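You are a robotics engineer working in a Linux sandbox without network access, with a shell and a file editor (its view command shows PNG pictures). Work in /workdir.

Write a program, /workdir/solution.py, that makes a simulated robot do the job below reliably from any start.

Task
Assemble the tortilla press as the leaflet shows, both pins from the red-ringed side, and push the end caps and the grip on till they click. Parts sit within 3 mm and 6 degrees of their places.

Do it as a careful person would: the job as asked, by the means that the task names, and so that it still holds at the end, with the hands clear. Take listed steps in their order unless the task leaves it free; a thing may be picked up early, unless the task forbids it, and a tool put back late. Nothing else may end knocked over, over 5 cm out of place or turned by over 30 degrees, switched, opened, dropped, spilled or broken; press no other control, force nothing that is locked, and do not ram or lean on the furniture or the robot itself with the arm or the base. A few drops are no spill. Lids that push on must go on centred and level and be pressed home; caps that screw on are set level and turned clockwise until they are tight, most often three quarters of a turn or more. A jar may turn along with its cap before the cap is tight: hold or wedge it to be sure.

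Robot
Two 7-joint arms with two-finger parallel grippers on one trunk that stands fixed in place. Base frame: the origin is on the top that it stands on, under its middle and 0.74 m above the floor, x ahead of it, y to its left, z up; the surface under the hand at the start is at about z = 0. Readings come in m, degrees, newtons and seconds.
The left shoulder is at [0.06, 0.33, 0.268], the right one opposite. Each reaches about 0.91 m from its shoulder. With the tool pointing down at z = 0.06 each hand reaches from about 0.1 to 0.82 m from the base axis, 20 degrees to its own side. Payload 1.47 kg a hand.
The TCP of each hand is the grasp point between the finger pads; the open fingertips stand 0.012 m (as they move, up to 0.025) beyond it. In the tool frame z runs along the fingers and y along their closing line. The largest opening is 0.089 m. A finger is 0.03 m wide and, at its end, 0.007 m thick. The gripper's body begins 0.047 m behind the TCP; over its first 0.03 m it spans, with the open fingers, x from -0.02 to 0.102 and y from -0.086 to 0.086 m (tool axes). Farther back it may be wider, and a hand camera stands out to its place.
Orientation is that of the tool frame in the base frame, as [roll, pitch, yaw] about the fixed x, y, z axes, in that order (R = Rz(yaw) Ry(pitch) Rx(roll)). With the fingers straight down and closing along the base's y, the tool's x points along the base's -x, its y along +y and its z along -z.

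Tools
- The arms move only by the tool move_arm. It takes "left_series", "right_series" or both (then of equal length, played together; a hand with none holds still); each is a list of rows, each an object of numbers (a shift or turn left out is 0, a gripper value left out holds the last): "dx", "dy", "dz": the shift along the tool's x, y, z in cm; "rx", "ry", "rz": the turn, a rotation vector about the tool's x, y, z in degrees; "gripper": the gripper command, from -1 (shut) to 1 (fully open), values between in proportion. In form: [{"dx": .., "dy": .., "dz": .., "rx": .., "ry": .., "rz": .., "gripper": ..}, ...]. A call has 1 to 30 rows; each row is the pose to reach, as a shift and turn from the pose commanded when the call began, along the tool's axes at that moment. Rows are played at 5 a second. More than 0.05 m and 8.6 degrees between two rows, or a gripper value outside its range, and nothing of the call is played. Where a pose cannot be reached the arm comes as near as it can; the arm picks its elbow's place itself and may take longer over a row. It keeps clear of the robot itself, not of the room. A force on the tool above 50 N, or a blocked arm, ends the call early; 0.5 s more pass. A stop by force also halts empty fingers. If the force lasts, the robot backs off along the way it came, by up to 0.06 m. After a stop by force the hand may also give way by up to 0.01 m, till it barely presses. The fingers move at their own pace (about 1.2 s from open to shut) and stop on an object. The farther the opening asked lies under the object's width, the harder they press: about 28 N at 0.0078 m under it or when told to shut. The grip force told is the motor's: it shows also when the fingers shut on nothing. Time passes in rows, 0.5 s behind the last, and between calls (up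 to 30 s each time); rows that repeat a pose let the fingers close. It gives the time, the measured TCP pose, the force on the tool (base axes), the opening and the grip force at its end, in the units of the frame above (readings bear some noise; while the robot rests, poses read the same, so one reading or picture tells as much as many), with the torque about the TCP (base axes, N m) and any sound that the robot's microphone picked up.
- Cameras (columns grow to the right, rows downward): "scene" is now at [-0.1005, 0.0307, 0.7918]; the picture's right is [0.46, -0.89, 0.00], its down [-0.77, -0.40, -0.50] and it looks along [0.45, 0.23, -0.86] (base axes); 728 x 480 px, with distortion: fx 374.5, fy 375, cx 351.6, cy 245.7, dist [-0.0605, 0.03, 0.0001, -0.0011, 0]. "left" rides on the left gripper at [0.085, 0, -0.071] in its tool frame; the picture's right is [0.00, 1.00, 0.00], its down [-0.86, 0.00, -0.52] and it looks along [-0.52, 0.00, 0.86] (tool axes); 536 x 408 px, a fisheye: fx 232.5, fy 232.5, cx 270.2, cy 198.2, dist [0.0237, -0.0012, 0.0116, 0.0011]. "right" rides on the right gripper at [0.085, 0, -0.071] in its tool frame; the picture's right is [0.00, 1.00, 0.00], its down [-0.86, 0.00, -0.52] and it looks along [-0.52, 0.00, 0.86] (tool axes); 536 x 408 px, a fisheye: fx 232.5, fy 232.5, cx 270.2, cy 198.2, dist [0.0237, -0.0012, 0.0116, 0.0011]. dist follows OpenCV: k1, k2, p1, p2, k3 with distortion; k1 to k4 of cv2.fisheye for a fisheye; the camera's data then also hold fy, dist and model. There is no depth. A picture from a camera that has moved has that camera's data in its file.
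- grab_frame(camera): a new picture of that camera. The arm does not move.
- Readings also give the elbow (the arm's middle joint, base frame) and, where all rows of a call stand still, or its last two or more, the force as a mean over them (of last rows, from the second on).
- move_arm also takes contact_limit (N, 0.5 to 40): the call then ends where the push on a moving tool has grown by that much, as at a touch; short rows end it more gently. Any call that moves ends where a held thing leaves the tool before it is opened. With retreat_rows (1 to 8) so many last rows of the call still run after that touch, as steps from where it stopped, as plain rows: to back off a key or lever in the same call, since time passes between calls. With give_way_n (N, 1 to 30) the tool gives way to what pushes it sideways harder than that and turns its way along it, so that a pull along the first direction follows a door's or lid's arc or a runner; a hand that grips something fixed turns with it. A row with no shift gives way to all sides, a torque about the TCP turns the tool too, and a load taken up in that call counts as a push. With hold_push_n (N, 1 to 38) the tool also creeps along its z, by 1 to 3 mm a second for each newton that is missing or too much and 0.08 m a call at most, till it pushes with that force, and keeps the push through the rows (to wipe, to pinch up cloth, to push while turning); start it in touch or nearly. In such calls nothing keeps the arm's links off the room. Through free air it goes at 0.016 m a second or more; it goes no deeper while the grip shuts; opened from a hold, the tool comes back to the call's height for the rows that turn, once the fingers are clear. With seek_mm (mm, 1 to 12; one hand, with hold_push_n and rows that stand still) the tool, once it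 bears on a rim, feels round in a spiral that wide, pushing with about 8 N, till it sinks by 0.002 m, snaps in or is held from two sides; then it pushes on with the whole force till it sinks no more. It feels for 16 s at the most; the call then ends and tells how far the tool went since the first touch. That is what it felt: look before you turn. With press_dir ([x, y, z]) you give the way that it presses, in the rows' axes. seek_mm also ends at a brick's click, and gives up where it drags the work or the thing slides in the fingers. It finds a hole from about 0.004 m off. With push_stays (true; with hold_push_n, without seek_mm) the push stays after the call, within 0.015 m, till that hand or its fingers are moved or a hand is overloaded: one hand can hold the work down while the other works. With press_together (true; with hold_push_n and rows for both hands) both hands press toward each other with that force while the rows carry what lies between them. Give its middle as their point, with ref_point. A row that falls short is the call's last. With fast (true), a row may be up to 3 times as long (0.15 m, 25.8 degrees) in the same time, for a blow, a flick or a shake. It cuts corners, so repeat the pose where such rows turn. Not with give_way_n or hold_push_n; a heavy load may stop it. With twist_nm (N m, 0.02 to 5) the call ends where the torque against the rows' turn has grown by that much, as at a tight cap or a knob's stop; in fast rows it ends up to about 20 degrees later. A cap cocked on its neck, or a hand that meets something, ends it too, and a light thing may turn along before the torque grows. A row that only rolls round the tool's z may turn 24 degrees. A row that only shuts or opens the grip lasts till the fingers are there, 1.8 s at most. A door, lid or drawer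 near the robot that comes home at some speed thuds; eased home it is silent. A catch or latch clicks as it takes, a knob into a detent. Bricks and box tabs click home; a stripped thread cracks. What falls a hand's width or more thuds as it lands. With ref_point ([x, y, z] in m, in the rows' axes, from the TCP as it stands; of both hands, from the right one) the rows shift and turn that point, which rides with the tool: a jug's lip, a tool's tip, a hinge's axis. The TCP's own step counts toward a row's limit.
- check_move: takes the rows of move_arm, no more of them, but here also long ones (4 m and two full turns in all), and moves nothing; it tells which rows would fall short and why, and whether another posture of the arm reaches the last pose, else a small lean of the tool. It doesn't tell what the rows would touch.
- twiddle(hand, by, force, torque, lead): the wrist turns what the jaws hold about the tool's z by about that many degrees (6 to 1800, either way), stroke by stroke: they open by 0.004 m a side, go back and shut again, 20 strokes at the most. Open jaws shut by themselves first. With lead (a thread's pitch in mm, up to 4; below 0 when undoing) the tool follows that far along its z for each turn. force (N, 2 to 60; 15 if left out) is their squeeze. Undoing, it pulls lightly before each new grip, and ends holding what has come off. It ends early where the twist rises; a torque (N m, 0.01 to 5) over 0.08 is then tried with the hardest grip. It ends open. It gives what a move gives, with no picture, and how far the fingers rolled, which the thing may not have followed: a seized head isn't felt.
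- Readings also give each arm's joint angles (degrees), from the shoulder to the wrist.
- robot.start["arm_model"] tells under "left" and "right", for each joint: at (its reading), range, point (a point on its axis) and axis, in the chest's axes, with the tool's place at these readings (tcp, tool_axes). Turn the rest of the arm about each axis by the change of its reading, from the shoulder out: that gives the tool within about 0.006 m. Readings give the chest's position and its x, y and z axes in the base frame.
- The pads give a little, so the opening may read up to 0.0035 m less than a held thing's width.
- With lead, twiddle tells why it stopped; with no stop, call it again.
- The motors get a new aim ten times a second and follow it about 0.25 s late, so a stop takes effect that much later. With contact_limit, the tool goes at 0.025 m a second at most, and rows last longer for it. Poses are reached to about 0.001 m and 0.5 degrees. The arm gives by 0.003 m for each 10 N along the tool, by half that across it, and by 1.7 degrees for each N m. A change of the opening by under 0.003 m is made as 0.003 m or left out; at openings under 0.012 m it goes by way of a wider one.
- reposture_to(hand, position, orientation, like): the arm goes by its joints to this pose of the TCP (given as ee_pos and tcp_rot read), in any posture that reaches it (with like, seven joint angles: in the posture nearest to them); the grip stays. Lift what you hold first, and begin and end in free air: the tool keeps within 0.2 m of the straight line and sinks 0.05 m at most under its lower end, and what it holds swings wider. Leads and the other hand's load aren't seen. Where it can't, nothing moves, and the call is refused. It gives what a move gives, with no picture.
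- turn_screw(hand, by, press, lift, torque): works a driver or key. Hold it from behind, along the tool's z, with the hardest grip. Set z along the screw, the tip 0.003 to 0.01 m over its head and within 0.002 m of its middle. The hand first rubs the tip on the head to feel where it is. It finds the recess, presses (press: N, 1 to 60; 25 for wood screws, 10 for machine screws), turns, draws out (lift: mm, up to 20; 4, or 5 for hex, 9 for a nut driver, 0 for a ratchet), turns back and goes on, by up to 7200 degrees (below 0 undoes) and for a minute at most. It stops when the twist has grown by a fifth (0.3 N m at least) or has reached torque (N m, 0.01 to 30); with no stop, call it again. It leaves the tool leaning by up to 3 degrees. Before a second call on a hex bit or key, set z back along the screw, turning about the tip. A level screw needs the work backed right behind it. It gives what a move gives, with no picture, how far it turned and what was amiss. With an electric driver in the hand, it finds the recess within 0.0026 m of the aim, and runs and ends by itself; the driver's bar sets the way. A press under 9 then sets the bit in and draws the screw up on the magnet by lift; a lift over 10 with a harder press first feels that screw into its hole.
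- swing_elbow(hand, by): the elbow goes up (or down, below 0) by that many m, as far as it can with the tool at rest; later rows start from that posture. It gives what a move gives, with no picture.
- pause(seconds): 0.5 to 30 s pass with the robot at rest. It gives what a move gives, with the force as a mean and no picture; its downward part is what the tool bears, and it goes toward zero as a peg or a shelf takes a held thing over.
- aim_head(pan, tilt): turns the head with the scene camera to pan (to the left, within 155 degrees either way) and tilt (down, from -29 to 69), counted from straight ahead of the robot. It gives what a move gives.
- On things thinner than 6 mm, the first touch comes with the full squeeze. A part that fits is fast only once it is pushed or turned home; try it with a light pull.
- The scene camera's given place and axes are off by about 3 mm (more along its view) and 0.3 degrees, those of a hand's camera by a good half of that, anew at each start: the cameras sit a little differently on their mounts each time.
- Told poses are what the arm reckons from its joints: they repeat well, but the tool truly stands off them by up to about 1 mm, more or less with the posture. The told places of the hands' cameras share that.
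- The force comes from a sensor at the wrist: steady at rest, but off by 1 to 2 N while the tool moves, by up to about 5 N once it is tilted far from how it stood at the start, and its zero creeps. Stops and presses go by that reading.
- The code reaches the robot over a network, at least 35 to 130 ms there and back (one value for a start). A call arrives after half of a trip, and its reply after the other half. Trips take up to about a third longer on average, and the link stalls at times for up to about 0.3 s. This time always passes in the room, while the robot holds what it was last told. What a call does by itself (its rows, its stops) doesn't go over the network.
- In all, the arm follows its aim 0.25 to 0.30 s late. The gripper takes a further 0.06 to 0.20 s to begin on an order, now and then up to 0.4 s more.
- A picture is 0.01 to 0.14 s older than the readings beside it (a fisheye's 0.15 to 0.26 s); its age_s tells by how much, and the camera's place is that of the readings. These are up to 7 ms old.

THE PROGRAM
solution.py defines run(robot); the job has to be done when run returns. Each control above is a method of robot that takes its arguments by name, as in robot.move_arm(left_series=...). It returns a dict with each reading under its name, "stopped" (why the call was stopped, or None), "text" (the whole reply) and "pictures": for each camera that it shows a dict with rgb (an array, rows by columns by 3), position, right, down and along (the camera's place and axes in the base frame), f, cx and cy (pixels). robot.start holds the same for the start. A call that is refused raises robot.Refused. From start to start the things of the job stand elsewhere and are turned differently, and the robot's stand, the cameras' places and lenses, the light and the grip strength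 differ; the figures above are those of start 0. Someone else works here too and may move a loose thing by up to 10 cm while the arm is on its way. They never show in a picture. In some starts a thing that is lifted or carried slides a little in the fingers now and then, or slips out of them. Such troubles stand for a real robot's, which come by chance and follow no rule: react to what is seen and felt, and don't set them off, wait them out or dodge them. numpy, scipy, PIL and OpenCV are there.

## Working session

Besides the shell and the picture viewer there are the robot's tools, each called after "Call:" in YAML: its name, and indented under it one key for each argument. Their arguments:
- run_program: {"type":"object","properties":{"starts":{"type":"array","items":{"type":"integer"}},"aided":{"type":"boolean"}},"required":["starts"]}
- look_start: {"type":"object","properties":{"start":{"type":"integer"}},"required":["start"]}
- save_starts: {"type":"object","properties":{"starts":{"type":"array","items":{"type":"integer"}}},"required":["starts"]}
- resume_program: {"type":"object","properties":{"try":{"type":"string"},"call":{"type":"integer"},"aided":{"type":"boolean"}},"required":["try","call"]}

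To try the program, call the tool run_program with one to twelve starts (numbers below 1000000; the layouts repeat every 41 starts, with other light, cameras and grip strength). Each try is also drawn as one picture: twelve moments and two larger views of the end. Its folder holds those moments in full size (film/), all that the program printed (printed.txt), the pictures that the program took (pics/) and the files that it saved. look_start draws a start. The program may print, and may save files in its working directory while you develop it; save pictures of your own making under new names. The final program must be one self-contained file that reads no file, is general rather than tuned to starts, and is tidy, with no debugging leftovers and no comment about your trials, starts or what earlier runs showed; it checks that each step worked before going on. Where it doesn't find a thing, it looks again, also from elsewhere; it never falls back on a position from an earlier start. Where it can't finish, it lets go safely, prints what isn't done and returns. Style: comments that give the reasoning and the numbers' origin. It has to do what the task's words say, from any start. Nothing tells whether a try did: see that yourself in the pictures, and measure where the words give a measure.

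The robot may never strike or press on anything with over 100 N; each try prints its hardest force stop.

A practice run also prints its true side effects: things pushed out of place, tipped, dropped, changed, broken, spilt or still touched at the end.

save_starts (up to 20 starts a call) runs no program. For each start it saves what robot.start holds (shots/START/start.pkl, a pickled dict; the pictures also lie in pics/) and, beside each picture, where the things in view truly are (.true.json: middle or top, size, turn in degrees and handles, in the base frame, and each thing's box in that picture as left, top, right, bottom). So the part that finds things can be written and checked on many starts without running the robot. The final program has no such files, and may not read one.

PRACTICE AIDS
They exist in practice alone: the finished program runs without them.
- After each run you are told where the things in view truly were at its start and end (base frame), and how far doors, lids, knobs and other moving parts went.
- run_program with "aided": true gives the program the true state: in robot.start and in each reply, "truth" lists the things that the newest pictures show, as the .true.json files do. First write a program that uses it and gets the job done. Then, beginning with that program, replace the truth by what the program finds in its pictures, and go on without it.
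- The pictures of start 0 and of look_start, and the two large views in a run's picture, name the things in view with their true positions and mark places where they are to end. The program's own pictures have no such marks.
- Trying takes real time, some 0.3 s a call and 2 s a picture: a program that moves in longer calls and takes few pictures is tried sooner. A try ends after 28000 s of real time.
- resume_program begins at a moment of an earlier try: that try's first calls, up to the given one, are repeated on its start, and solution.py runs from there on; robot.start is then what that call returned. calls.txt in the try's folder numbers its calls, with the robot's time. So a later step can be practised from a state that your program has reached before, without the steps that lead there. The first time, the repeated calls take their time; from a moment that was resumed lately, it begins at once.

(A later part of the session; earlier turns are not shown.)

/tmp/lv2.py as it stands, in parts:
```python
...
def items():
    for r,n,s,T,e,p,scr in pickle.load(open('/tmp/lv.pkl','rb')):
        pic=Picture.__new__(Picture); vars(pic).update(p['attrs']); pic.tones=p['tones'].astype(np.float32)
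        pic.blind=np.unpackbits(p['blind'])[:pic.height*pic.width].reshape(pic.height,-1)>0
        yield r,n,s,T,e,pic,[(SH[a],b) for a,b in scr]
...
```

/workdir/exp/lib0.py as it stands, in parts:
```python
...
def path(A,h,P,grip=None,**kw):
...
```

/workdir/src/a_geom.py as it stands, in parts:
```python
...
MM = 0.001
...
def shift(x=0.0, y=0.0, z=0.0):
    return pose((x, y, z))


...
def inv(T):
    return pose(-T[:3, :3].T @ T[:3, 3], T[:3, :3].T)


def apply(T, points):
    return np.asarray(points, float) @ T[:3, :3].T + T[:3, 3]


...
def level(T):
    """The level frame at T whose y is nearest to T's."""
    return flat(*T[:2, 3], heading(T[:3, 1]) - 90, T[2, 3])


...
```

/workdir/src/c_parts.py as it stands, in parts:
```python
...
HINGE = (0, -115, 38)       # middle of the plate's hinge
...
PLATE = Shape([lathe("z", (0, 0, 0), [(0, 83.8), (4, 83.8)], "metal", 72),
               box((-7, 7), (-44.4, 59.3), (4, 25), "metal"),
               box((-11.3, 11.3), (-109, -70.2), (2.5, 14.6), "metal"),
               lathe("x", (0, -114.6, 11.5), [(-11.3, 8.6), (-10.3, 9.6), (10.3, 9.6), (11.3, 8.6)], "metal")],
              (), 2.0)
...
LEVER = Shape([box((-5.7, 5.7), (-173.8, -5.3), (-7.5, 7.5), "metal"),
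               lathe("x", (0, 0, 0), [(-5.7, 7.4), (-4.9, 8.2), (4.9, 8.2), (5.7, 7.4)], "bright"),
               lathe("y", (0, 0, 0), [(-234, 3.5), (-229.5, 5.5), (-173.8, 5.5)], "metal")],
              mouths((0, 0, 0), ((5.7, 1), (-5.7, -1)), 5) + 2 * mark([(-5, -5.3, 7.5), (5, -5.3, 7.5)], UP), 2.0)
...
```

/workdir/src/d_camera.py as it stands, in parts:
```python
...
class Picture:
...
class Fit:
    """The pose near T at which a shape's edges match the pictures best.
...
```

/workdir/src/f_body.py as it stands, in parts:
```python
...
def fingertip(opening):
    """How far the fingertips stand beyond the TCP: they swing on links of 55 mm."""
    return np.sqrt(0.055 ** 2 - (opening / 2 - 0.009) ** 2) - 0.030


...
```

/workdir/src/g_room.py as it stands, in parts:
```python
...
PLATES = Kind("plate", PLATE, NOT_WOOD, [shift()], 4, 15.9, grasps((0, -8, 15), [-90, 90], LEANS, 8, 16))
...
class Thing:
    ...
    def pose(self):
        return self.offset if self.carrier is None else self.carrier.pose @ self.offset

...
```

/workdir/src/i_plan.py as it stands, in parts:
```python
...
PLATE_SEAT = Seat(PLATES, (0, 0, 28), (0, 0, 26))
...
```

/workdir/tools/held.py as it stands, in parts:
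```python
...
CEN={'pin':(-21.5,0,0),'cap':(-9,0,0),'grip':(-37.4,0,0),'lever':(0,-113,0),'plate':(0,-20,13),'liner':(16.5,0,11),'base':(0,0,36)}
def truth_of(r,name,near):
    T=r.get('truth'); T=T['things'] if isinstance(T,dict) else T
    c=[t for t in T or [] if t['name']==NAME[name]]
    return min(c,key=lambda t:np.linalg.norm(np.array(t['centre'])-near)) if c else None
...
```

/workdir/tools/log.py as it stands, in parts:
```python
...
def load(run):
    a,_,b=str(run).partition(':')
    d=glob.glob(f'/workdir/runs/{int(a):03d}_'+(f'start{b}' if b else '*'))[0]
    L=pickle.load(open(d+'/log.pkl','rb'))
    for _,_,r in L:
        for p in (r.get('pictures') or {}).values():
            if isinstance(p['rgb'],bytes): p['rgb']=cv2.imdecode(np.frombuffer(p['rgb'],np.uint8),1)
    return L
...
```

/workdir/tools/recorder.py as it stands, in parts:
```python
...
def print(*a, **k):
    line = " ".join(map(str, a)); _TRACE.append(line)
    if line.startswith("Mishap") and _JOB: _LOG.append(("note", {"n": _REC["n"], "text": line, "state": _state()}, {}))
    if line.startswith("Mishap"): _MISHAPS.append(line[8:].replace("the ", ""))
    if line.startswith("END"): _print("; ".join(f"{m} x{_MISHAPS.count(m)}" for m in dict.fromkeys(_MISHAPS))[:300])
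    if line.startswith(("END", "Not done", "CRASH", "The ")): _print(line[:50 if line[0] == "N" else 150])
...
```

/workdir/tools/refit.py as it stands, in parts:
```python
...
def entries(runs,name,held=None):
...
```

View /tmp/show.png

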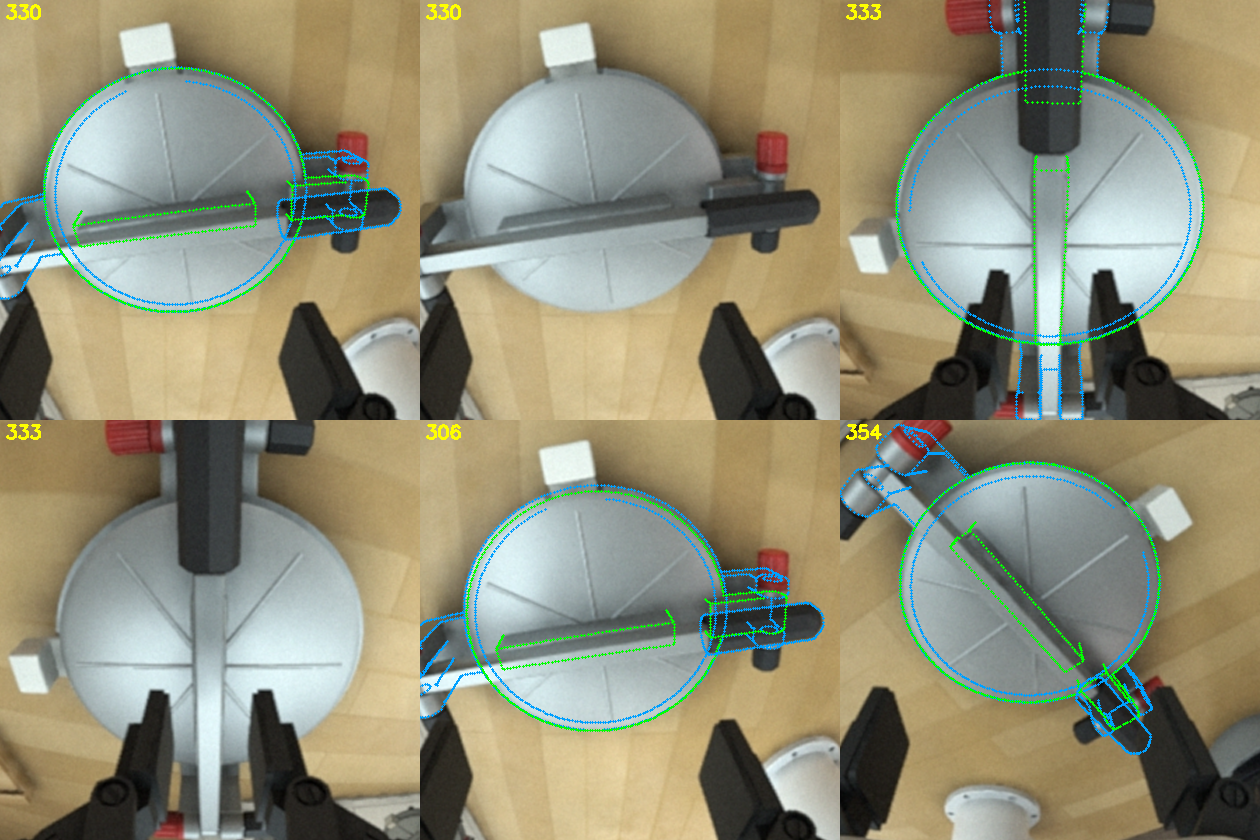

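```bash
cd /workdir && cat tools/refit.py; echo ------; cat tools/replay.py; echo ------; cat tools/recorder.py | head -120; echo -----; cat tools/log.py | head -30
```

```text
"""Logged tracks with their pictures, for fitting again."""
import sys; sys.path.insert(0,'/workdir/tools')
from held import *
SH['leaflet']=LEAFLET; SH['pin rest']=RESTS.shape
def entries(runs,name,held=None):
    for d in sorted(sum([glob.glob(f'/workdir/runs/{int(r):03d}_*') for r in runs],[])):
        run=d.split('/')[-1].replace('_start',':'); L=load(run); C=calls(L)
        for x in L:
            t=x[1]
            if x[0]=='track' and t['name']==name and held in(None,t['held']):
                pic=Picture(list(C[t['n']][2]['pictures'].values())[-1],t['frame'])
                pic.blind=np.unpackbits(t['blind'])[:pic.height*pic.width].reshape(pic.height,-1)>0
                c=np.array(CEN[name])*MM; tr=truth_of(C[t['n']][2],name,apply(t['after'],c))
                t['run']=run; t['truth']=tr; t['reply']=C[t['n']][2]; t['same']=[y[1] for y in L if y[0]=='track' and y[1]['n']==t['n']]
                t['err']=lambda T,tr=tr,c=c:(np.array(tr['centre'])-apply(T,c))@T[:3,:3]*1000
                if tr: yield t,pic,[(SH[n],T) for n,T in t['screens']]
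------
"""Replays a run's calls to its own solution.py (or the current src). Stops at the k-th Mishap made; gives the frames."""
import sys,glob; sys.path.insert(0,'/workdir/tools')
from log import *
class Stop(BaseException): pass
class Fake:
    class Refused(Exception): pass
    def __init__(s,C,upto): s.C,s.k,s.start,s.upto=C,0,C[0][2],upto
    def __getattr__(s,name):
        def call(**kw):
            s.k+=1
            if s.k>=len(s.C) or s.k>s.upto: raise Stop('end')
            if s.C[s.k][0]!=name: raise Stop(f'diverged at {s.k}: {name} vs {s.C[s.k][0]}')
            if 'refused' in s.C[s.k][2]: raise s.Refused(s.C[s.k][2]['refused'])
            return s.C[s.k][2]
        return call
def replay(run,mishap=None,upto=10**9,current=False,nth=1):
    a,b=run.split(':'); ns={'__name__':'sol'}
    src=''.join(open(f).read() for f in sorted(glob.glob('/workdir/src/*.py'))) if current else open(f'/workdir/runs/{int(a):03d}_start{b}/solution.py').read().split('# ---- development only')[0]
    exec(compile(src,'sol','exec'),ns); ns['print']=lambda *a,**k:None
    count=[0]
    def init(self,text):
        Exception.__init__(self,text)
        if mishap and mishap in text and not {'view','retire'}&{f.function for f in __import__('inspect').stack(0)}:
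            count[0]+=1
            if count[0]==nth: raise Stop(text)
    ns['Mishap'].__init__=init
    robot=Fake(calls(load(run)),upto); job=ns['Job'](robot); frames={}
    try: job.assemble()
    except Stop as e:
        print('stopped at call',robot.k,e); tb=e.__traceback__
        while tb: frames[tb.tb_frame.f_code.co_name]=dict(tb.tb_frame.f_locals); tb=tb.tb_next
    np.set_printoptions(precision=3,suppress=True,linewidth=200)
    return ns,job,frames
------


# ---- development only ----
import pickle as _pickle, time as _time, traceback as _tb
_TRACE, _MISHAPS, _print = [], [], print
def print(*a, **k):
    line = " ".join(map(str, a)); _TRACE.append(line)
    if line.startswith("Mishap") and _JOB: _LOG.append(("note", {"n": _REC["n"], "text": line, "state": _state()}, {}))
    if line.startswith("Mishap"): _MISHAPS.append(line[8:].replace("the ", ""))
    if line.startswith("END"): _print("; ".join(f"{m} x{_MISHAPS.count(m)}" for m in dict.fromkeys(_MISHAPS))[:300])
    if line.startswith(("END", "Not done", "CRASH", "The ")): _print(line[:50 if line[0] == "N" else 150])
_LOG, _REC = [], {"truth": None, "n": 0, "t": 0}


_JOB = []
def _state():
    job = _JOB[0]; room = job.room
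    return {"things": [(t.name, None if t.offset is None else t.pose, t.carrier and getattr(t.carrier, "side", "base"), t.inspected) for t in [room.leaflet, room.rest, room.base] + room.parts],
            "table": room.table and (room.table.frame, room.table.half), "arms": {s: (a.pose, a.gripping) for s, a in job.arms.items()}, "mounts": dict(job.sight.mounts)}
_job_init = Job.__init__
def _job(self, robot):
    _job_init(self, robot); _JOB[:] = [self]
Job.__init__ = _job


class _Recorder:
    def __init__(self, robot):
        self._robot, self.start, self.Refused = robot, robot.start, robot.Refused
        _LOG.append(("start", {}, robot.start))

    def __getattr__(self, name):
        def call(**kw):
            try:
                reply = getattr(self._robot, name)(**kw)
            except self.Refused as e:
                _LOG.append((name, kw, {"refused": str(e)})); print("   REFUSED", name, e)
                raise
            _LOG.append((name, kw, reply)); _REC["n"] += 1
            _REC["t"] = reply.get("time_s", _REC["t"])
            odd = {k: str(v)[:150] for k, v in reply.items() if v and ("reach" in k or "short" in k or k in ("stopped", "heard"))}
            if name == "move_arm":
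                side = "left" if "left_series" in kw else "right"
                if odd or "contact_limit" in kw:
                    print(f"   #{_REC['n']} t={_REC['t']} {side[0]} lim={kw.get('contact_limit')} F={reply[side+'_wrist_force']} w={reply[side+'_opening']}", " ".join("TOUCH" if "as was asked" in v else "LEFT" if "left the tool" in v else f"{k}={v}" for k, v in odd.items()))
            elif name == "swing_elbow": print("   swing", kw, reply[kw["hand"] + "_joint angles"])
            return reply
        return call


def _show(T):
    return "(%.1f %.1f %.1f | %.1f %.1f %.1f)" % (*(T[:3, 3] * 1000), *Rotation.from_matrix(T[:3, :3]).as_euler("xyz", True))


def _trace(cls, name, after=None):
    inner = getattr(cls, name)
    def outer(self, *a, **k):
        label = " ".join(x.name if isinstance(x, Thing) else x.side if isinstance(x, Arm) else "" for x in a).strip()
        if after is None: print(f"#{_REC['n']} t={_REC['t']} {name} {label}")
        r = inner(self, *a, **k)
        if after is not None: after(self, r, *a)
        return r
    setattr(cls, name, outer)


_fits = []
_fit_init = Fit.__init__
def _fit(self, *a, **k):
    _fit_init(self, *a, **k); _fits.append(self); del _fits[4:-1]
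Fit.__init__ = _fit
_track = Sight.track
def _track2(self, thing, picture, *a, **k):
    T = thing.pose; del _fits[:]; r = _track(self, thing, picture, *a, **k)
    _LOG.append(("track", {"name": thing.name, "n": _REC["n"], "before": T, "after": thing.pose, "frame": picture.frame, "held": isinstance(thing.carrier, Arm), "screens": [(t.name, t.pose) for t in self.room.things if t is not thing], "blind": np.packbits(picture.blind), "ok": r, "scores": [f.score for f in _fits], "hand": getattr(thing.carrier, "side", None) and thing.carrier.pose}, {}))
    print(f"   #{_REC['n']} track {thing.name}{' held' if isinstance(thing.carrier, Arm) else ''} {r} {'/'.join('%.2f' % f.score for f in _fits)} n={_fits[-1].count:.0f} d={_show(inv(T) @ thing.pose)}")
    return r
Sight.track = _track2
def _searched(self, r, things, *a):
    print(f"   #{_REC['n']} search", "; ".join(t.name + (" MISSING" if t in r else _show(t.pose)) for t in things))
_trace(Sight, "search", _searched)
_trace(Sight, "hole", lambda self, r, *a: print("   hole", r) if r is not None else None)
_unwind = Arm.unwind
def _unwind2(self):
    j = self.reading("joint angles"); _unwind(self)
    if abs(j[2]) > 100 and not self.gripping: print(f"   #{_REC['n']} unwind", self.side, j, self.reading("joint angles"))
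Arm.unwind = _unwind2
_holds = Seat.holds
def _holds2(self, part):
    r = _holds(self, part); print("   seated", part.name, r, _show(inv(self.pose) @ part.offset)); return r
Seat.holds = _holds2
_trace(Job, "lower", lambda self, r, *a: print("   lowered to %.1f" % (r * 1000)))
_trace(Job, "slide", lambda self, r, *a: print("   short by %.1f" % (r * 1000)))
_trace(Job, "askew", lambda self, r, *a: print("   askew", a[0].name, "%.1f" % (r * 1000), _show(inv(a[1].pose) @ a[0].offset)))
_pick = Job.pick
def _pick2(self, arm, part, G, *a):
    print(f"#{_REC['n']} t={_REC['t']} pick {part.name} {arm.side} lean {np.degrees(np.arccos(-G[2, 2])):.0f} at {_show(part.pose)}")
    return _pick(self, arm, part, G, *a)
Job.pick = _pick2
for _c, _ns in ((Job, "lay present click_cap make_reachable recover true_up roll_over"), (Sight, "find inspect review")):
    for _n in _ns.split():
        if hasattr(_c, _n): _trace(_c, _n)
_run = run


def run(robot):
    np.set_printoptions(precision=4, suppress=True, linewidth=200)
    t = _time.process_time()
    try:
        _run(_Recorder(robot))
    except Exception:
        print("CRASH", _tb.format_exc().splitlines()[-1]); print(_tb.format_exc())
    finally:
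        print(f"END calls={_REC['n']} t={_REC['t']} cpu={_time.process_time() - t:.0f}")
        for _, _, r in _LOG:
            for d in (r.get("pictures") or {}).values():
                if not isinstance(d["rgb"], bytes): d["rgb"] = cv2.imencode(".png", np.ascontiguousarray(d["rgb"]))[1].tobytes()
        open("trace.txt", "w").write("\n".join(_TRACE) + "\n")
        with open("log.pkl", "wb") as f:
            _pickle.dump(_LOG, f)


-----
import pickle,sys,glob,cv2,numpy as np
def load(run):
    a,_,b=str(run).partition(':')
    d=glob.glob(f'/workdir/runs/{int(a):03d}_'+(f'start{b}' if b else '*'))[0]
    L=pickle.load(open(d+'/log.pkl','rb'))
    for _,_,r in L:
        for p in (r.get('pictures') or {}).values():
            if isinstance(p['rgb'],bytes): p['rgb']=cv2.imdecode(np.frombuffer(p['rgb'],np.uint8),1)
    return L
def calls(L): return [x for x in L if x[0] not in('track','note')]
if __name__=='__main__':
    C=calls(load(sys.argv[1]))
    for i in range(int(sys.argv[2]),min(len(C),int(sys.argv[3])+1)):
        n,kw,r=C[i]
        side='left' if 'left_series' in kw or kw.get('hand')=='left' else 'right'
        if n=='move_arm':
            rows=kw[side+'_series']; l=rows[-1]
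            print(i,side[0],len(rows),[round(v,2) for v in l.values()],{k:v for k,v in kw.items() if 'series' not in k},'->',r.get(side+'_ee_pos'),r.get(side+'_tcp_rot'),'w',r.get(side+'_opening'),r.get(side+'_grasp_force'),'F',r.get(side+'_wrist_force'),r.get('time_s'),(r.get('stopped') or '')[:60],r.get('heard') or '', r.get(side+'_joint angles') if len(sys.argv)>4 else '')
        else: print(i,n,kw)
```

```bash
cd /workdir && export OMP_NUM_THREADS=1 OPENBLAS_NUM_THREADS=1 && sed -n 1,75p src/i_plan.py; cat > tools/plates.py <<'E'
import sys,pickle; sys.path.insert(0,'/workdir/tools')
from refit import *
out=[]
for t,pic,screens in entries([23,24,25,27],'plate',False):
    if t['after'][2,3]<0.015: continue
    B=[T for n,T in t['screens'] if n=='base'][0]
    tb=truth_of(t['reply'],'base',B[:3,3])
    if tb is None: continue
    rel=(np.array(t['truth']['centre'])-tb['centre'])@B[:3,:3]*1000
    out.append(dict(run=t['run'],n=t['n'],rgb=cv2.imencode('.png',pic.rgb)[1],data={k:v for k,v in list(t['reply']['pictures'].values())[-1].items() if k!='rgb'},frame=t['frame'],blind=t['blind'],screens=t['screens'],B=B,rel=rel,before=t['before'],after=t['after'],scores=t['scores']))
pickle.dump(out,open('/tmp/plates.pkl','wb')); print(len(out))
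E
python3 tools/plates.py
```

```text
# ----------------------------------------------------------------------------
# Planning: which hand and grasp for each step, and where the press has to stand for them
# ----------------------------------------------------------------------------

HOVER = 0.05 * UP       # above a grasp: the fingertips are then clear of all loose parts


class Seat:
    """Where a part belongs in the press's frame, and where it stands off before it goes in (mm)."""

    def __init__(self, kind, place, stand_off, yaw=0):
        self.kind, self.pose = kind, pose(np.array(place) * MM) @ turn("z", yaw)
        self.stand_off = np.array(stand_off) * MM
        # It arrives with its underside at 85 mm, clear of the tall ears' 72 mm.
        self.arrival = self.stand_off + UP * (0.085 - self.pose[2, 3] - self.stand_off[2] - kind.shape.low[2])

    def at(self, T):
        """The same seat, aimed for a little otherwise."""
        seat = copy.copy(self)
        seat.pose = T
        return seat

    def outward(self, press):
        return press[:3, :3] @ self.stand_off

    def holds(self, part):
        """Whether the part is in the seat, with a margin for the measuring to the 3 mm and 6 degrees allowed."""
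        off = apply(part.offset, self.kind.middle) - apply(self.pose, self.kind.middle)
        return np.hypot(*off[:2]) < 2.3 * MM and gap(part.offset, self.pose)[1] < 4

    def way(self, press):
        return np.array([press @ moved(self.pose, by) for by in (self.arrival, self.stand_off, 0 * UP, HOVER)])


LINER_SEAT = Seat(LINERS, (0, 0, 24), (0, 0, 10))
PLATE_SEAT = Seat(PLATES, (0, 0, 28), (0, 0, 26))
LEVER_SEAT = Seat(LEVERS, (0, 115, 62), (0, 0, 24))
GRIP_SEAT = Seat(GRIPS, (0, -59, 62), (0, -68, 0), 90)
PIN_SEATS = [Seat(PINS, np.add(hinge, (22.7, 0, 0.3)), (68, 0, 0)) for hinge in (HINGE, PIVOT)]
CAP_SEATS = [Seat(CAPS, np.add(hinge, (-23, 0, 0)), (-22, 0, 0)) for hinge in (HINGE, PIVOT)]
SEATS = [LINER_SEAT, PLATE_SEAT, LEVER_SEAT, GRIP_SEAT] + PIN_SEATS + CAP_SEATS

# Tool poses in the press's frame: the wide open jaws over a pin's head and its cap; the jaws on
# a tall ear, to hold the press; the jaws on the far tongue, to draw it along.
SQUEEZES = [grasps(hinge, [90, -90], (0, 12, -12, 24, -24), 9, 83) for hinge in (HINGE, PIVOT)]
HOLDS = [G for x in (26, -26) for G in grasps(np.add(PIVOT, (x, 0, 0)), [0, 180], (0, 12, -12, 24), 8, 21)]
TOWS = grasps((0, 112, 19), [90, -90], [0], 7, 44)
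HOLD_OPENING, TOW_OPENING = 0.035, 0.062


def leaning(poses):
    """A cost for the fingers' lean: upright grasps have the most pad on the part."""
    return 4 * (1 + np.asarray(poses)[..., 2, 2])


class Planner:
    def __init__(self, room):
        self.room = room

    def picking(self, side, part, grasps, places):
        """The cost of gripping the part, per place where it might lie and per grasp."""
        poses = np.reshape(places, (-1, 1, 4, 4)) @ np.array(grasps)
        strain = self.room.strain(side, [poses, pose(HOVER) @ poses], part.kind.opening,
                                  [part, self.room.rest] + (self.room.press if part.carrier else []))
        return strain.max(0) + leaning(grasps)

    def seating(self, side, seat):
        """The cost of bringing a part to its seat, per fitting grasp."""
        poses = seat.way(self.room.base.pose)[:, None] @ np.array(seat.kind.fitting)
        cost = self.room.strain(side, poses, seat.kind.opening, self.room.press).max(0)
        if seat is GRIP_SEAT and np.isfinite(cost).any():
            cost += self.holding(side, poses[2]).min(1)
        return cost
178
```

```bash
cd /workdir && export OMP_NUM_THREADS=1 OPENBLAS_NUM_THREADS=1 && cat > tools/plates2.py <<'E'
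import sys,pickle; sys.path.insert(0,'/workdir/tools')
from refit import *
D=pickle.load(open('/tmp/plates.pkl','rb'))
c=np.array(CEN['plate'])*MM
def best_of(pic,T,screens,tight,loose,pivot,reach=16,gain=.05):
    near,far=(Fit(PLATE,T,[pic],tight,r,screens,pivot) for r in (2,6))
    best=far if far.score>near.score+.03 else near
    f=Fit(PLATE,T,[pic],loose,reach,screens,pivot)
    return f if f.score>best.score+gain else best
res={}
for d in D:
    pic=Picture(dict(d['data'],rgb=cv2.imdecode(d['rgb'],1)),d['frame']); pic.blind=np.unpackbits(d['blind'])[:pic.height*pic.width].reshape(pic.height,-1)>0
    screens=[(SH[n],T) for n,T in d['screens']]; B=d['B']; T=B@PLATE_SEAT.pose
    mid=level(T@pose(PLATES.middle)); hinge=level(B@pose(np.array(HINGE)*MM))
    V={'log':d['after'],
       'noz':best_of(pic,T,screens,(1.5,1.5,0,0,0,1),(6,3,0,0,0,5),mid).pose,
       'hinge':best_of(pic,T,screens,(1,1,0,0,0,1),(1,1,0,0,0,3),hinge).pose,
       'hinge8':best_of(pic,T,screens,(1,1,0,0,0,1),(1,1,0,0,0,3),hinge,8).pose,
       'z.3':best_of(pic,T,screens,(1.5,1.5,.3,0,0,1),(6,3,.3,0,0,5),mid).pose,
       'tight':best_of(pic,T,screens,(1.5,1.5,0,0,0,1),(1.5,1.5,0,0,0,1),mid,2).pose}
    for k,P in V.items():
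        e=apply(inv(B)@P,c)[:2]*1000-d['rel'][:2]; res.setdefault(k,[]).append(e)
rel=np.array([d['rel'] for d in D]); print('true x',np.percentile(abs(rel[:,0]),[50,90,100]).round(1),'y',np.percentile(rel[:,1],[0,10,50,90,100]).round(1))
for k,e in res.items():
    e=np.array(e); print(k,'x',np.percentile(abs(e[:,0]),[50,90,97,100]).round(1),'y',np.percentile(abs(e[:,1]),[50,90,97,100]).round(1),'>2:',(abs(e)>2).sum(0))
for i,d in enumerate(D):
    if abs(d['rel'][0])>2 or max(abs(res[k][i]).max() for k in res if k!='log')>2.3: print(d['run'],d['n'],d['rel'][:2].round(1),{k:res[k][i].round(1).tolist() for k in res})
E
python3 tools/plates2.py
```

```text
true x [0.6 1.3 3.9] y [-25.3 -22.6 -20.  -19.  -15.3]
log x [0.4 1.3 2.6 4.8] y [0.4 3.6 4.  5.5] >2: [11 29]
noz x [0.3 0.9 1.3 2.6] y [0.4 1.4 4.  5.5] >2: [ 3 17]
hinge x [0.4 0.9 1.1 2.4] y [0.4 1.6 3.9 5.4] >2: [ 3 17]
hinge8 x [0.4 0.8 1.1 2.4] y [0.4 1.1 3.7 5.4] >2: [ 3 11]
z.3 x [0.3 0.9 1.5 2.6] y [0.5 2.6 4.1 5.5] >2: [ 3 23]
tight x [0.3 0.9 1.2 2.6] y [0.4 1.2 3.9 5.5] >2: [ 3 13]
023:27 92 [ -2.1 -20.9] {'log': [0.3, 0.6], 'noz': [0.3, 0.7], 'hinge': [0.3, 0.7], 'hinge8': [0.3, 0.7], 'z.3': [0.3, 0.7], 'tight': [0.3, 0.7]}
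023:39 84 [  0.  -15.3] {'log': [1.0, -3.6], 'noz': [1.0, -3.7], 'hinge': [1.0, -3.7], 'hinge8': [1.0, -3.7], 'z.3': [1.0, -3.7], 'tight': [1.0, -3.7]}
024:27 301 [ -0.5 -20.6] {'log': [0.0, -3.6], 'noz': [-0.0, -3.7], 'hinge': [0.4, 0.5], 'hinge8': [0.4, 0.5], 'z.3': [0.0, -3.7], 'tight': [0.1, 0.5]}
024:48 86 [ -0.1 -16.3] {'log': [-0.3, -2.8], 'noz': [-0.3, -2.8], 'hinge': [-0.3, -2.8], 'hinge8': [-0.3, -2.8], 'z.3': [-0.3, -2.8], 'tight': [-0.3, -2.8]}
024:51 267 [  0.5 -21.1] {'log': [-1.5, 5.5], 'noz': [-1.4, 5.5], 'hinge': [-1.4, 5.4], 'hinge8': [-1.4, 5.4], 'z.3': [-1.4, 5.5], 'tight': [-1.4, 5.5]}
025:54 218 [ -0.9 -20.6] {'log': [-0.8, 4.7], 'noz': [-0.7, 4.8], 'hinge': [-0.7, 4.7], 'hinge8': [-0.7, 4.7], 'z.3': [-0.7, 4.8], 'tight': [-0.7, 4.8]}
025:61 220 [  1.8 -20. ] {'log': [-1.0, 3.5], 'noz': [-2.1, 3.8], 'hinge': [-2.1, 3.6], 'hinge8': [-2.1, 3.6], 'z.3': [-1.6, 3.8], 'tight': [-2.1, 3.8]}
027:62 286 [  0.  -20.5] {'log': [-2.5, 4.0], 'noz': [-2.6, 4.0], 'hinge': [-2.4, 3.9], 'hinge8': [-2.4, 3.9], 'z.3': [-2.6, 4.0], 'tight': [-2.6, 4.0]}
027:64 297 [  0.7 -20.4] {'log': [-0.5, -4.0], 'noz': [-0.7, -4.0], 'hinge': [-0.8, -3.9], 'hinge8': [-0.6, 0.2], 'z.3': [-0.7, -4.0], 'tight': [-0.7, -4.0]}
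027:64 321 [  0.7 -20.4] {'log': [-0.9, -4.0], 'noz': [-1.0, -4.0], 'hinge': [-0.9, -3.9], 'hinge8': [-0.9, 0.2], 'z.3': [-0.9, -4.0], 'tight': [-0.9, 0.2]}
027:64 333 [  0.7 -20.4] {'log': [-1.1, -4.0], 'noz': [-1.1, 0.3], 'hinge': [-1.0, -3.9], 'hinge8': [-0.8, 0.3], 'z.3': [-1.1, -4.0], 'tight': [-1.1, 0.3]}
027:64 358 [  0.7 -20.4] {'log': [-0.8, -3.9], 'noz': [-0.6, 0.6], 'hinge': [-0.9, -3.9], 'hinge8': [-0.3, 0.6], 'z.3': [-0.8, -4.0], 'tight': [-0.6, 0.6]}
027:64 370 [  0.8 -20.4] {'log': [-0.9, -4.0], 'noz': [-1.0, -4.1], 'hinge': [-0.9, -4.0], 'hinge8': [-0.7, 0.6], 'z.3': [-1.0, -4.1], 'tight': [-0.8, 0.6]}
027:64 382 [ -0.2 -20.2] {'log': [-0.0, -4.1], 'noz': [-0.5, 0.6], 'hinge': [-0.2, 0.6], 'hinge8': [-0.2, 0.6], 'z.3': [-0.2, -4.2], 'tight': [-0.5, 0.6]}
027:64 394 [  0.9 -19.4] {'log': [-1.1, -5.0], 'noz': [-1.3, -5.2], 'hinge': [-1.1, -5.0], 'hinge8': [-0.8, -0.2], 'z.3': [-1.2, -5.1], 'tight': [-1.0, -0.2]}
027:64 406 [  1.9 -19.6] {'log': [-1.8, -4.7], 'noz': [-1.3, 0.0], 'hinge': [-1.0, 0.0], 'hinge8': [-1.0, 0.0], 'z.3': [-1.8, -4.8], 'tight': [-1.3, 0.0]}
027:65 122 [  3.9 -23.9] {'log': [1.5, -2.5], 'noz': [1.3, -2.2], 'hinge': [1.4, -2.1], 'hinge8': [1.4, -2.1], 'z.3': [1.5, -2.5], 'tight': [1.3, -2.2]}
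027:67 314 [  0.3 -20.6] {'log': [2.8, 2.2], 'noz': [0.2, 0.3], 'hinge': [0.3, 0.2], 'hinge8': [0.3, 0.2], 'z.3': [2.6, 2.1], 'tight': [0.2, 0.3]}
027:70 242 [  0.6 -20. ] {'log': [-2.4, 4.0], 'noz': [-2.4, 4.0], 'hinge': [-2.3, 3.9], 'hinge8': [-2.3, 3.9], 'z.3': [-2.4, 4.0], 'tight': [-2.4, 4.0]}
027:72 107 [  0.6 -23.8] {'log': [0.0, 0.5], 'noz': [-0.4, 3.9], 'hinge': [-0.2, 3.8], 'hinge8': [-0.2, 3.8], 'z.3': [-0.5, 4.0], 'tight': [-0.4, 3.9]}
027:72 362 [ -0.1 -19.3] {'log': [0.1, 2.8], 'noz': [0.2, -0.7], 'hinge': [0.2, -0.7], 'hinge8': [0.2, -0.7], 'z.3': [0.1, 2.9], 'tight': [0.2, -0.7]}
```

```bash
cd /workdir && cat tools/caps.py; for r in 023 024 025 027; do for d in runs/${r}_*; do awk -v d=$d '/track cap held/{c=1} /short by/{s=$3} /track pin True/{if(c&&s!=""){match($0,/d=\([-0-9.]+/); printf "%s/%s ", s, substr($0,RSTART+3,RLENGTH-3); c=0; s=""}} /track pin held/{c=0;s=""} END{print d}' $d/trace.txt; done; done
```

```text
"""At each cap push: true heights of cap and pin, and how far the pin went."""
import sys; sys.path.insert(0,'/workdir/tools')
from held import *
def things(r):
    t=r.get('truth'); return (t.get('things') if isinstance(t,dict) else t) or []
def near(r,name,p):
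    c=[x for x in things(r) if name in x['name']]
    return min(c,key=lambda x:np.linalg.norm(np.array(x['centre'])-p)) if c else None
for d in sorted(sum([glob.glob(f'/workdir/runs/{int(r):03d}_*') for r in sys.argv[1:]],[])):
    run=d.split('/')[-1].replace('_start',':'); L=pickle.load(open(d+'/log.pkl','rb')); C=calls(L); T=[x[1] for x in L if x[0]=='track']
    for a,t in enumerate(T):
        if t['name']=='pin' and not t['held'] and a>2 and T[a-1]['name']=='base' and T[a-2]['name']=='cap' and T[a-2]['held'] and t['n']>T[a-1]['n']:
            h=T[a-2]; p=h['after'][:3,3]; r0,r1=C[h['n']][2],C[t['n']][2]
            c0,c1,p0,p1=near(r0,'cap',p),near(r1,'cap',p),near(r0,'press pin',p),near(r1,'press pin',p)
            if not c1 or not p1 or not p0: continue
            side='left' if 'left_series' in C[t['n']-1][1] else 'right'; r=C[t['n']-1][2]; B=T[a-1]['after']
            mv=(np.array(p1['centre'])-p0['centre'])@B[:3,0]*1000; lat=(np.array(c1['centre'])-p1['centre'])@B[:3,1]*1000
            z=lambda x:(x['centre'][2]*1000+sum(x['foot_top_z'])*1000)/3
            hand=pose(r[side+'_ee_pos'],Rotation.from_euler('xyz',r[side+'_tcp_rot'],True).as_matrix()); est=hand@inv(h['hand'])@h['after']
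            print(run,t['n'],side[0],'w %.1f'%(r[side+'_opening']*1000),'cap z %.1f tilt %d pin z %.1f dz %.1f lat %.1f'%(z(c1),c1['tilt'],z(p1),z(c1)-z(p1),lat),'est %.1f base %.1f'%(apply(est,(-0.009,0,0))[2]*1000,B[2,3]*1000),'pin moved %.0f'%mv,'F',np.round(np.array(r[side+'_wrist_force'])@B[:3,:3],1))
4.2/2.4 0.6/2.9 runs/023_start0
1.2/2.8 1.7/3.7 runs/023_start11
1.9/2.8 1.7/3.2 runs/023_start17
0.6/2.6 0.4/3.1 runs/023_start20
1.2/4.3 2.1/4.1 runs/023_start21
1.5/3.1 0.9/2.8 runs/023_start25
0.4/3.7 runs/023_start27
0.6/3.1 1.5/2.6 runs/023_start30
1.4/3.2 1.1/5.3 runs/023_start33
0.5/3.0 0.8/3.4 runs/023_start37
0.5/5.0 -0.2/3.0 runs/023_start39
0.4/3.5 1.4/2.8 runs/023_start4
0.9/3.2 1.3/5.4 runs/024_start0
0.1/3.0 2.3/3.2 runs/024_start27
0.8/2.7 0.6/5.4 runs/024_start33
0.7/2.6 0.2/2.9 runs/024_start42
1.5/3.7 0.6/3.1 runs/024_start43
0.3/2.3 -0.1/3.3 runs/024_start44
0.9/3.1 0.3/3.5 runs/024_start46
0.5/3.0 -0.1/5.9 runs/024_start47
0.1/4.2 0.2/3.3 runs/024_start48
0.9/3.4 1.4/2.9 runs/024_start49
0.8/3.0 1.1/2.8 runs/024_start50
1.7/2.6 1.0/3.1 runs/024_start51
runs/025_start52
1.4/9.9 0.9/3.1 0.7/2.8 runs/025_start53
1.9/2.8 0.8/5.6 runs/025_start54
0.5/3.9 0.7/3.2 runs/025_start55
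1.9/3.5 0.3/3.0 runs/025_start56
2.9/4.5 1.4/2.4 1.6/2.7 runs/025_start57
1.5/3.2 1.3/3.0 runs/025_start58
0.6/3.0 -0.1/3.8 runs/025_start59
0.7/3.2 1.1/1.5 runs/025_start60
1.5/3.4 1.4/3.0 runs/025_start61
1.4/2.9 0.9/2.5 runs/025_start62
0.7/3.0 0.3/3.5 runs/025_start63
0.6/2.5 1.1/10.1 0.7/3.2 runs/027_start52
1.2/2.6 1.2/2.7 runs/027_start62
0.8/3.1 1.3/3.2 runs/027_start64
0.6/2.5 0.1/2.8 runs/027_start65
0.7/2.2 0.4/6.9 0.7/2.9 runs/027_start66
1.3/3.6 0.6/2.7 runs/027_start67
1.6/6.2 1.1/8.6 0.6/10.4 1.6/2.6 0.8/3.2 runs/027_start68
1.2/2.7 0.8/2.6 runs/027_start69
0.7/3.0 -0.1/3.1 runs/027_start70
0.2/3.0 0.7/3.1 runs/027_start71
1.9/10.1 0.9/3.6 0.6/3.1 runs/027_start72
0.6/3.2 0.3/3.4 runs/027_start73
```

```bash
cd /workdir && export OMP_NUM_THREADS=1 OPENBLAS_NUM_THREADS=1 && python3 tools/caps.py 25 27 2>&1 | cut -c1-170
```

```text
025:53 115 r w 20.9 cap z 39.7 tilt 91 pin z 39.0 dz 0.7 lat 0.6 est 39.1 base 0.8 pin moved 9 F [-3.3 -0.5 -0.7]
025:53 152 r w 20.9 cap z 39.7 tilt 90 pin z 39.0 dz 0.7 lat -0.5 est 39.3 base 1.0 pin moved 1 F [-2.5 -0.5  0.1]
025:53 208 r w 20.9 cap z 62.0 tilt 90 pin z 61.7 dz 0.3 lat -0.3 est 61.9 base 0.8 pin moved 2 F [-3.2 -0.4  0.4]
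025:54 121 l w 20.9 cap z 39.0 tilt 90 pin z 38.7 dz 0.3 lat -0.4 est 38.4 base 0.7 pin moved 3 F [-2.2  1.1 -0.2]
025:54 177 l w 20.9 cap z 62.0 tilt 90 pin z 61.7 dz 0.3 lat -1.1 est 61.1 base 0.5 pin moved 6 F [-1.6  1.4  0.7]
025:55 122 r w 20.8 cap z 38.3 tilt 89 pin z 38.7 dz -0.3 lat -0.7 est 38.3 base 0.6 pin moved 4 F [-0.4 -0.3  0.2]
025:55 178 r w 20.8 cap z 62.3 tilt 90 pin z 61.7 dz 0.7 lat 0.1 est 62.2 base 0.5 pin moved 2 F [-1.6  0.6  0.4]
025:56 93 r w 20.7 cap z 39.7 tilt 86 pin z 39.0 dz 0.7 lat 0.1 est 39.3 base 1.0 pin moved 2 F [-0.2  0.4 -0.2]
025:56 149 r w 20.7 cap z 62.3 tilt 90 pin z 61.7 dz 0.7 lat 0.1 est 62.4 base 0.8 pin moved 3 F [-1.9 -0.   0.7]
025:57 106 l w 20.9 cap z 40.3 tilt 87 pin z 39.0 dz 1.3 lat -0.2 est 39.4 base 0.8 pin moved 3 F [-3.8 -0.8 -1.1]
025:57 143 l w 20.9 cap z 39.3 tilt 90 pin z 39.0 dz 0.3 lat -0.1 est 39.6 base 0.9 pin moved 3 F [-1.4  0.5 -0.6]
025:57 218 l w 20.9 cap z 63.0 tilt 90 pin z 62.0 dz 1.0 lat -0.2 est 62.6 base 0.9 pin moved 2 F [-2.2  0.  -0.3]
025:58 107 r w 20.9 cap z 39.3 tilt 89 pin z 38.7 dz 0.7 lat -1.1 est 38.3 base 0.4 pin moved 1 F [-1.2  0.8 -0.1]
025:58 163 r w 20.9 cap z 62.3 tilt 90 pin z 61.7 dz 0.7 lat 0.4 est 61.6 base 0.4 pin moved 1 F [-3.   0.6  0.1]
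025:59 139 l w 20.9 cap z 38.7 tilt 90 pin z 38.7 dz 0.0 lat -0.7 est 38.1 base 0.7 pin moved 2 F [-2.1 -0.6 -0.2]
025:59 195 l w 20.9 cap z 61.7 tilt 89 pin z 61.7 dz 0.0 lat -0.5 est 61.4 base 0.6 pin moved 2 F [-2.2 -0.   0.5]
025:60 113 l w 20.9 cap z 39.0 tilt 89 pin z 38.7 dz 0.3 lat -0.6 est 38.7 base 0.4 pin moved 2 F [-1.2  0.6 -0.6]
025:60 179 l w 20.9 cap z 61.0 tilt 89 pin z 61.3 dz -0.3 lat -0.6 est 61.6 base 0.4 pin moved 3 F [-2.8 -0.6  0.1]
025:61 111 r w 20.8 cap z 40.0 tilt 89 pin z 39.0 dz 1.0 lat 0.0 est 38.1 base 0.5 pin moved 3 F [-1.2  0.3  0.3]
025:61 173 r w 20.8 cap z 62.0 tilt 89 pin z 61.7 dz 0.3 lat -0.1 est 61.4 base 0.6 pin moved 2 F [-3.1  0.9 -0.6]
025:62 128 r w 20.8 cap z 39.3 tilt 85 pin z 38.7 dz 0.7 lat -0.5 est 38.8 base 0.8 pin moved 1 F [-0.7 -0.5  0.4]
025:62 189 r w 20.8 cap z 62.0 tilt 90 pin z 61.7 dz 0.3 lat -1.2 est 61.7 base 0.5 pin moved 1 F [-2.   0.1 -0.9]
025:63 99 r w 20.8 cap z 39.7 tilt 90 pin z 39.0 dz 0.7 lat 0.3 est 39.0 base 0.8 pin moved 3 F [-2.3  0.8  0.2]
025:63 168 r w 20.8 cap z 62.0 tilt 89 pin z 62.0 dz 0.0 lat 0.3 est 61.7 base 0.4 pin moved 3 F [-1.   0.3  0.1]
027:52 142 r w 20.9 cap z 39.0 tilt 89 pin z 38.7 dz 0.3 lat 0.3 est 38.8 base 0.4 pin moved 2 F [-0.6  0.1 -0.2]
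027:52 213 l w 20.9 cap z 62.0 tilt 83 pin z 61.7 dz 0.3 lat -0.9 est 61.9 base 0.7 pin moved 9 F [-3.6  0.2  2.1]
027:52 260 l w 20.9 cap z 63.0 tilt 89 pin z 62.0 dz 1.0 lat 0.4 est 62.5 base 0.6 pin moved 2 F [-2.  -1.   0.4]
027:62 149 r w 20.8 cap z 40.0 tilt 89 pin z 39.0 dz 1.0 lat 0.1 est 39.4 base 0.8 pin moved 1 F [-2.2  0.5  0.8]
027:62 218 r w 20.8 cap z 62.0 tilt 91 pin z 61.7 dz 0.3 lat 0.1 est 61.5 base 0.6 pin moved 1 F [-2.8 -0.1  0.8]
027:64 159 r w 20.7 cap z 39.3 tilt 90 pin z 39.0 dz 0.3 lat 0.3 est 38.5 base 0.6 pin moved 3 F [-1.1  0.1 -0.1]
027:64 234 l w 20.7 cap z 62.0 tilt 89 pin z 61.7 dz 0.3 lat 0.2 est 61.1 base 0.5 pin moved 2 F [-3.2 -0.4  0.4]
027:65 174 l w 20.8 cap z 39.3 tilt 90 pin z 38.7 dz 0.7 lat -0.3 est 38.6 base 0.6 pin moved 2 F [-1.1  0.4 -0.1]
027:65 287 l w 20.8 cap z 61.0 tilt 91 pin z 61.7 dz -0.7 lat 0.6 est 61.5 base 0.4 pin moved 2 F [-0.2 -0.2  0. ]
027:66 143 r w 20.9 cap z 39.0 tilt 90 pin z 38.7 dz 0.3 lat -1.1 est 38.8 base 0.6 pin moved 2 F [-2.2 -0.3 -0.2]
027:66 209 r w 20.9 cap z 61.0 tilt 89 pin z 61.7 dz -0.7 lat 0.2 est 61.1 base 0.2 pin moved 6 F [-1.3  0.2 -0.1]
027:66 254 r w 20.9 cap z 62.3 tilt 90 pin z 62.0 dz 0.3 lat 0.9 est 62.1 base 0.2 pin moved 2 F [-0.7 -0.5 -0.6]
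027:67 179 r w 20.7 cap z 40.0 tilt 90 pin z 39.0 dz 1.0 lat 0.6 est 38.3 base 0.0 pin moved 2 F [-2.3  0.8  0.4]
027:67 260 l w 20.7 cap z 62.0 tilt 90 pin z 61.7 dz 0.3 lat -0.5 est 61.1 base 0.9 pin moved 2 F [-2.2 -1.1  0.2]
027:68 156 l w 20.8 cap z 39.7 tilt 91 pin z 39.0 dz 0.7 lat -0.8 est 38.8 base 0.5 pin moved 6 F [-0.4 -0.3  0.3]
027:68 208 l w 20.8 cap z 40.0 tilt 90 pin z 39.0 dz 1.0 lat -0.0 est 39.4 base 0.6 pin moved 8 F [-0.6  0.4 -0.2]
027:68 261 l w 20.8 cap z 38.7 tilt 86 pin z 38.7 dz 0.0 lat 0.0 est 38.5 base 0.6 pin moved 9 F [-1.9 -0.4  1.4]
027:68 315 l w 20.8 cap z 39.7 tilt 87 pin z 39.0 dz 0.7 lat 0.5 est 39.3 base 0.6 pin moved 3 F [-0.7 -0.4  0.3]
027:68 519 l w 20.8 cap z 62.0 tilt 89 pin z 61.7 dz 0.3 lat 0.3 est 61.3 base 0.1 pin moved 3 F [-1.9 -0.6  1.1]
027:69 134 r w 20.7 cap z 40.0 tilt 89 pin z 39.0 dz 1.0 lat 0.1 est 39.3 base 0.6 pin moved 1 F [-3.1  0.8  0. ]
027:69 202 r w 20.7 cap z 62.7 tilt 90 pin z 62.0 dz 0.7 lat 0.1 est 61.8 base 0.4 pin moved 2 F [-2.3 -0.3  0.2]
027:70 123 r w 20.9 cap z 39.7 tilt 89 pin z 39.0 dz 0.7 lat -0.3 est 39.4 base 1.0 pin moved 2 F [-2.3  0.9  0. ]
027:70 192 r w 20.9 cap z 61.0 tilt 90 pin z 61.3 dz -0.3 lat -0.4 est 61.5 base 0.5 pin moved 2 F [-1.1 -0.1  0.4]
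027:71 148 r w 20.9 cap z 39.0 tilt 89 pin z 38.7 dz 0.3 lat -0.7 est 38.4 base 0.8 pin moved 3 F [-0.6 -0.1 -0.4]
027:71 242 r w 20.9 cap z 62.0 tilt 89 pin z 61.7 dz 0.3 lat 0.8 est 62.1 base 0.9 pin moved 3 F [-2.5 -0.4  0.4]
027:72 181 r w 20.7 cap z 40.3 tilt 89 pin z 39.0 dz 1.3 lat -0.7 est 38.2 base 0.4 pin moved 9 F [-5.1 -0.3 -1.1]
027:72 228 r w 20.7 cap z 40.0 tilt 90 pin z 39.0 dz 1.0 lat 0.8 est 38.3 base 0.4 pin moved 2 F [-3.7 -0.3 -1. ]
027:72 299 r w 20.7 cap z 61.7 tilt 90 pin z 61.7 dz 0.0 lat -0.6 est 60.8 base -0.1 pin moved 2 F [-1.3 -0.9 -0.3]
027:73 122 r w 20.9 cap z 38.7 tilt 90 pin z 38.7 dz 0.0 lat 0.8 est 38.3 base 0.8 pin moved 2 F [-0.2  0.2 -0.5]
027:73 191 r w 20.9 cap z 62.0 tilt 90 pin z 61.7 dz 0.3 lat -0.1 est 61.8 base 0.7 pin moved 2 F [-0.8 -0.2 -0.1]
```

```bash
cd /workdir && export OMP_NUM_THREADS=1 OPENBLAS_NUM_THREADS=1 && cat > tools/levers2.py <<'E'
import sys,pickle,os; sys.path.insert(0,'/workdir/tools')
from refit import *
if not os.path.exists('/tmp/levers.pkl'):
    out=[]; last=(None,0)
    for t,pic,screens in entries([23,24,25,27],'lever',None):
        if not t['held']: last=(t['run'],0); continue
        first=last==(t['run'],0); last=(t['run'],1)
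        if first and t['after'][2,3]>0.07:
            out.append(dict(run=t['run'],n=t['n'],rgb=cv2.imencode('.png',pic.rgb)[1],data={k:v for k,v in list(t['reply']['pictures'].values())[-1].items() if k!='rgb'},frame=t['frame'],blind=t['blind'],screens=t['screens'],before=t['before'],after=t['after'],truth=t['truth'],hand=t['hand']))
    pickle.dump(out,open('/tmp/levers.pkl','wb'))
D=pickle.load(open('/tmp/levers.pkl','rb')); print(len(D))
c=np.array(CEN['lever'])*MM
def best_of(pic,T,screens,tight,loose,pivot,gain=.05):
    near,far=(Fit(LEVER,T,[pic],tight,r,screens,pivot) for r in (2,6))
    best=far if far.score>near.score+.03 else near
    f=Fit(LEVER,T,[pic],loose,16,screens,pivot)
    return (f if f.score>best.score+gain else best).pose
res={}
for d in D:
    pic=Picture(dict(d['data'],rgb=cv2.imdecode(d['rgb'],1)),d['frame']); pic.blind=np.unpackbits(d['blind'])[:pic.height*pic.width].reshape(pic.height,-1)>0
    screens=[(SH[n],T) for n,T in d['screens']]; T=d['before']
    pads=level(d['hand']@shift(z=fingertip(0.012)-0.008))
    V={'none':T,'log':d['after'],
       'A':best_of(pic,T,screens,(0.4,0.3,0.7,0,0.5,0.5),(1,.5,2,0,1.5,1),pads),
       'B':best_of(pic,T,screens,(1.5,0.3,0.7,0,0.5,0.5),(2,.5,1.5,0,1,1),pads),
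       'C':best_of(pic,T,screens,(1.5,0.3,0.3,0,0.2,0.5),(3,.5,0.5,0,.3,1),pads),
       'D':best_of(pic,T,screens,(1,0.3,0.7,0,0.5,0.5),(3,.5,0.7,0,.5,1),pads)}
    for k,P in V.items():
        e=(np.array(d['truth']['centre'])-apply(P,c))@P[:3,:3]*1000
        pitch=(d['truth']['tilt']-90)-Rotation.from_matrix(P[:3,:3]).as_euler('xyz',True)[0]
        res.setdefault(k,[]).append([*e,pitch])
for k,e in res.items():
    e=np.array(e); print(k,'mean',e.mean(0).round(2),*[f'{n} {np.percentile(abs(e[:,i]),[50,90,100]).round(1)}' for i,n in enumerate('xyzp')])
E
python3 tools/levers2.py
```

```text
51
none mean [-0.   -1.74 -0.26  0.13] x [0.4 1.1 1.4] y [ 1.   1.9 44.3] z [0.5 1.  3.9] p [0.2 0.8 2.3]
log mean [ 0.12 -1.38  0.11  0.55] x [0.4 1.  1.5] y [ 0.6  1.7 36. ] z [0.4 3.1 5.4] p [0.2 1.9 6.4]
A mean [ 0.12 -1.65 -0.18  0.13] x [0.4 1.1 1.5] y [ 0.9  1.7 44.2] z [0.4 1.9 4.6] p [0.2 0.8 2.4]
B mean [ 0.12 -1.67 -0.07  0.02] x [0.4 1.2 1.5] y [ 0.9  1.8 44. ] z [0.3 0.9 3.8] p [0.2 0.6 2.1]
C mean [ 0.1  -1.65 -0.24  0.11] x [0.4 1.  1.4] y [ 0.9  1.8 44. ] z [0.4 1.  3.9] p [0.2 0.8 2.3]
D mean [ 0.1  -1.66 -0.19  0.06] x [0.4 1.  1.4] y [ 0.9  1.8 44. ] z [0.4 1.1 3.8] p [0.2 0.9 2.1]
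```

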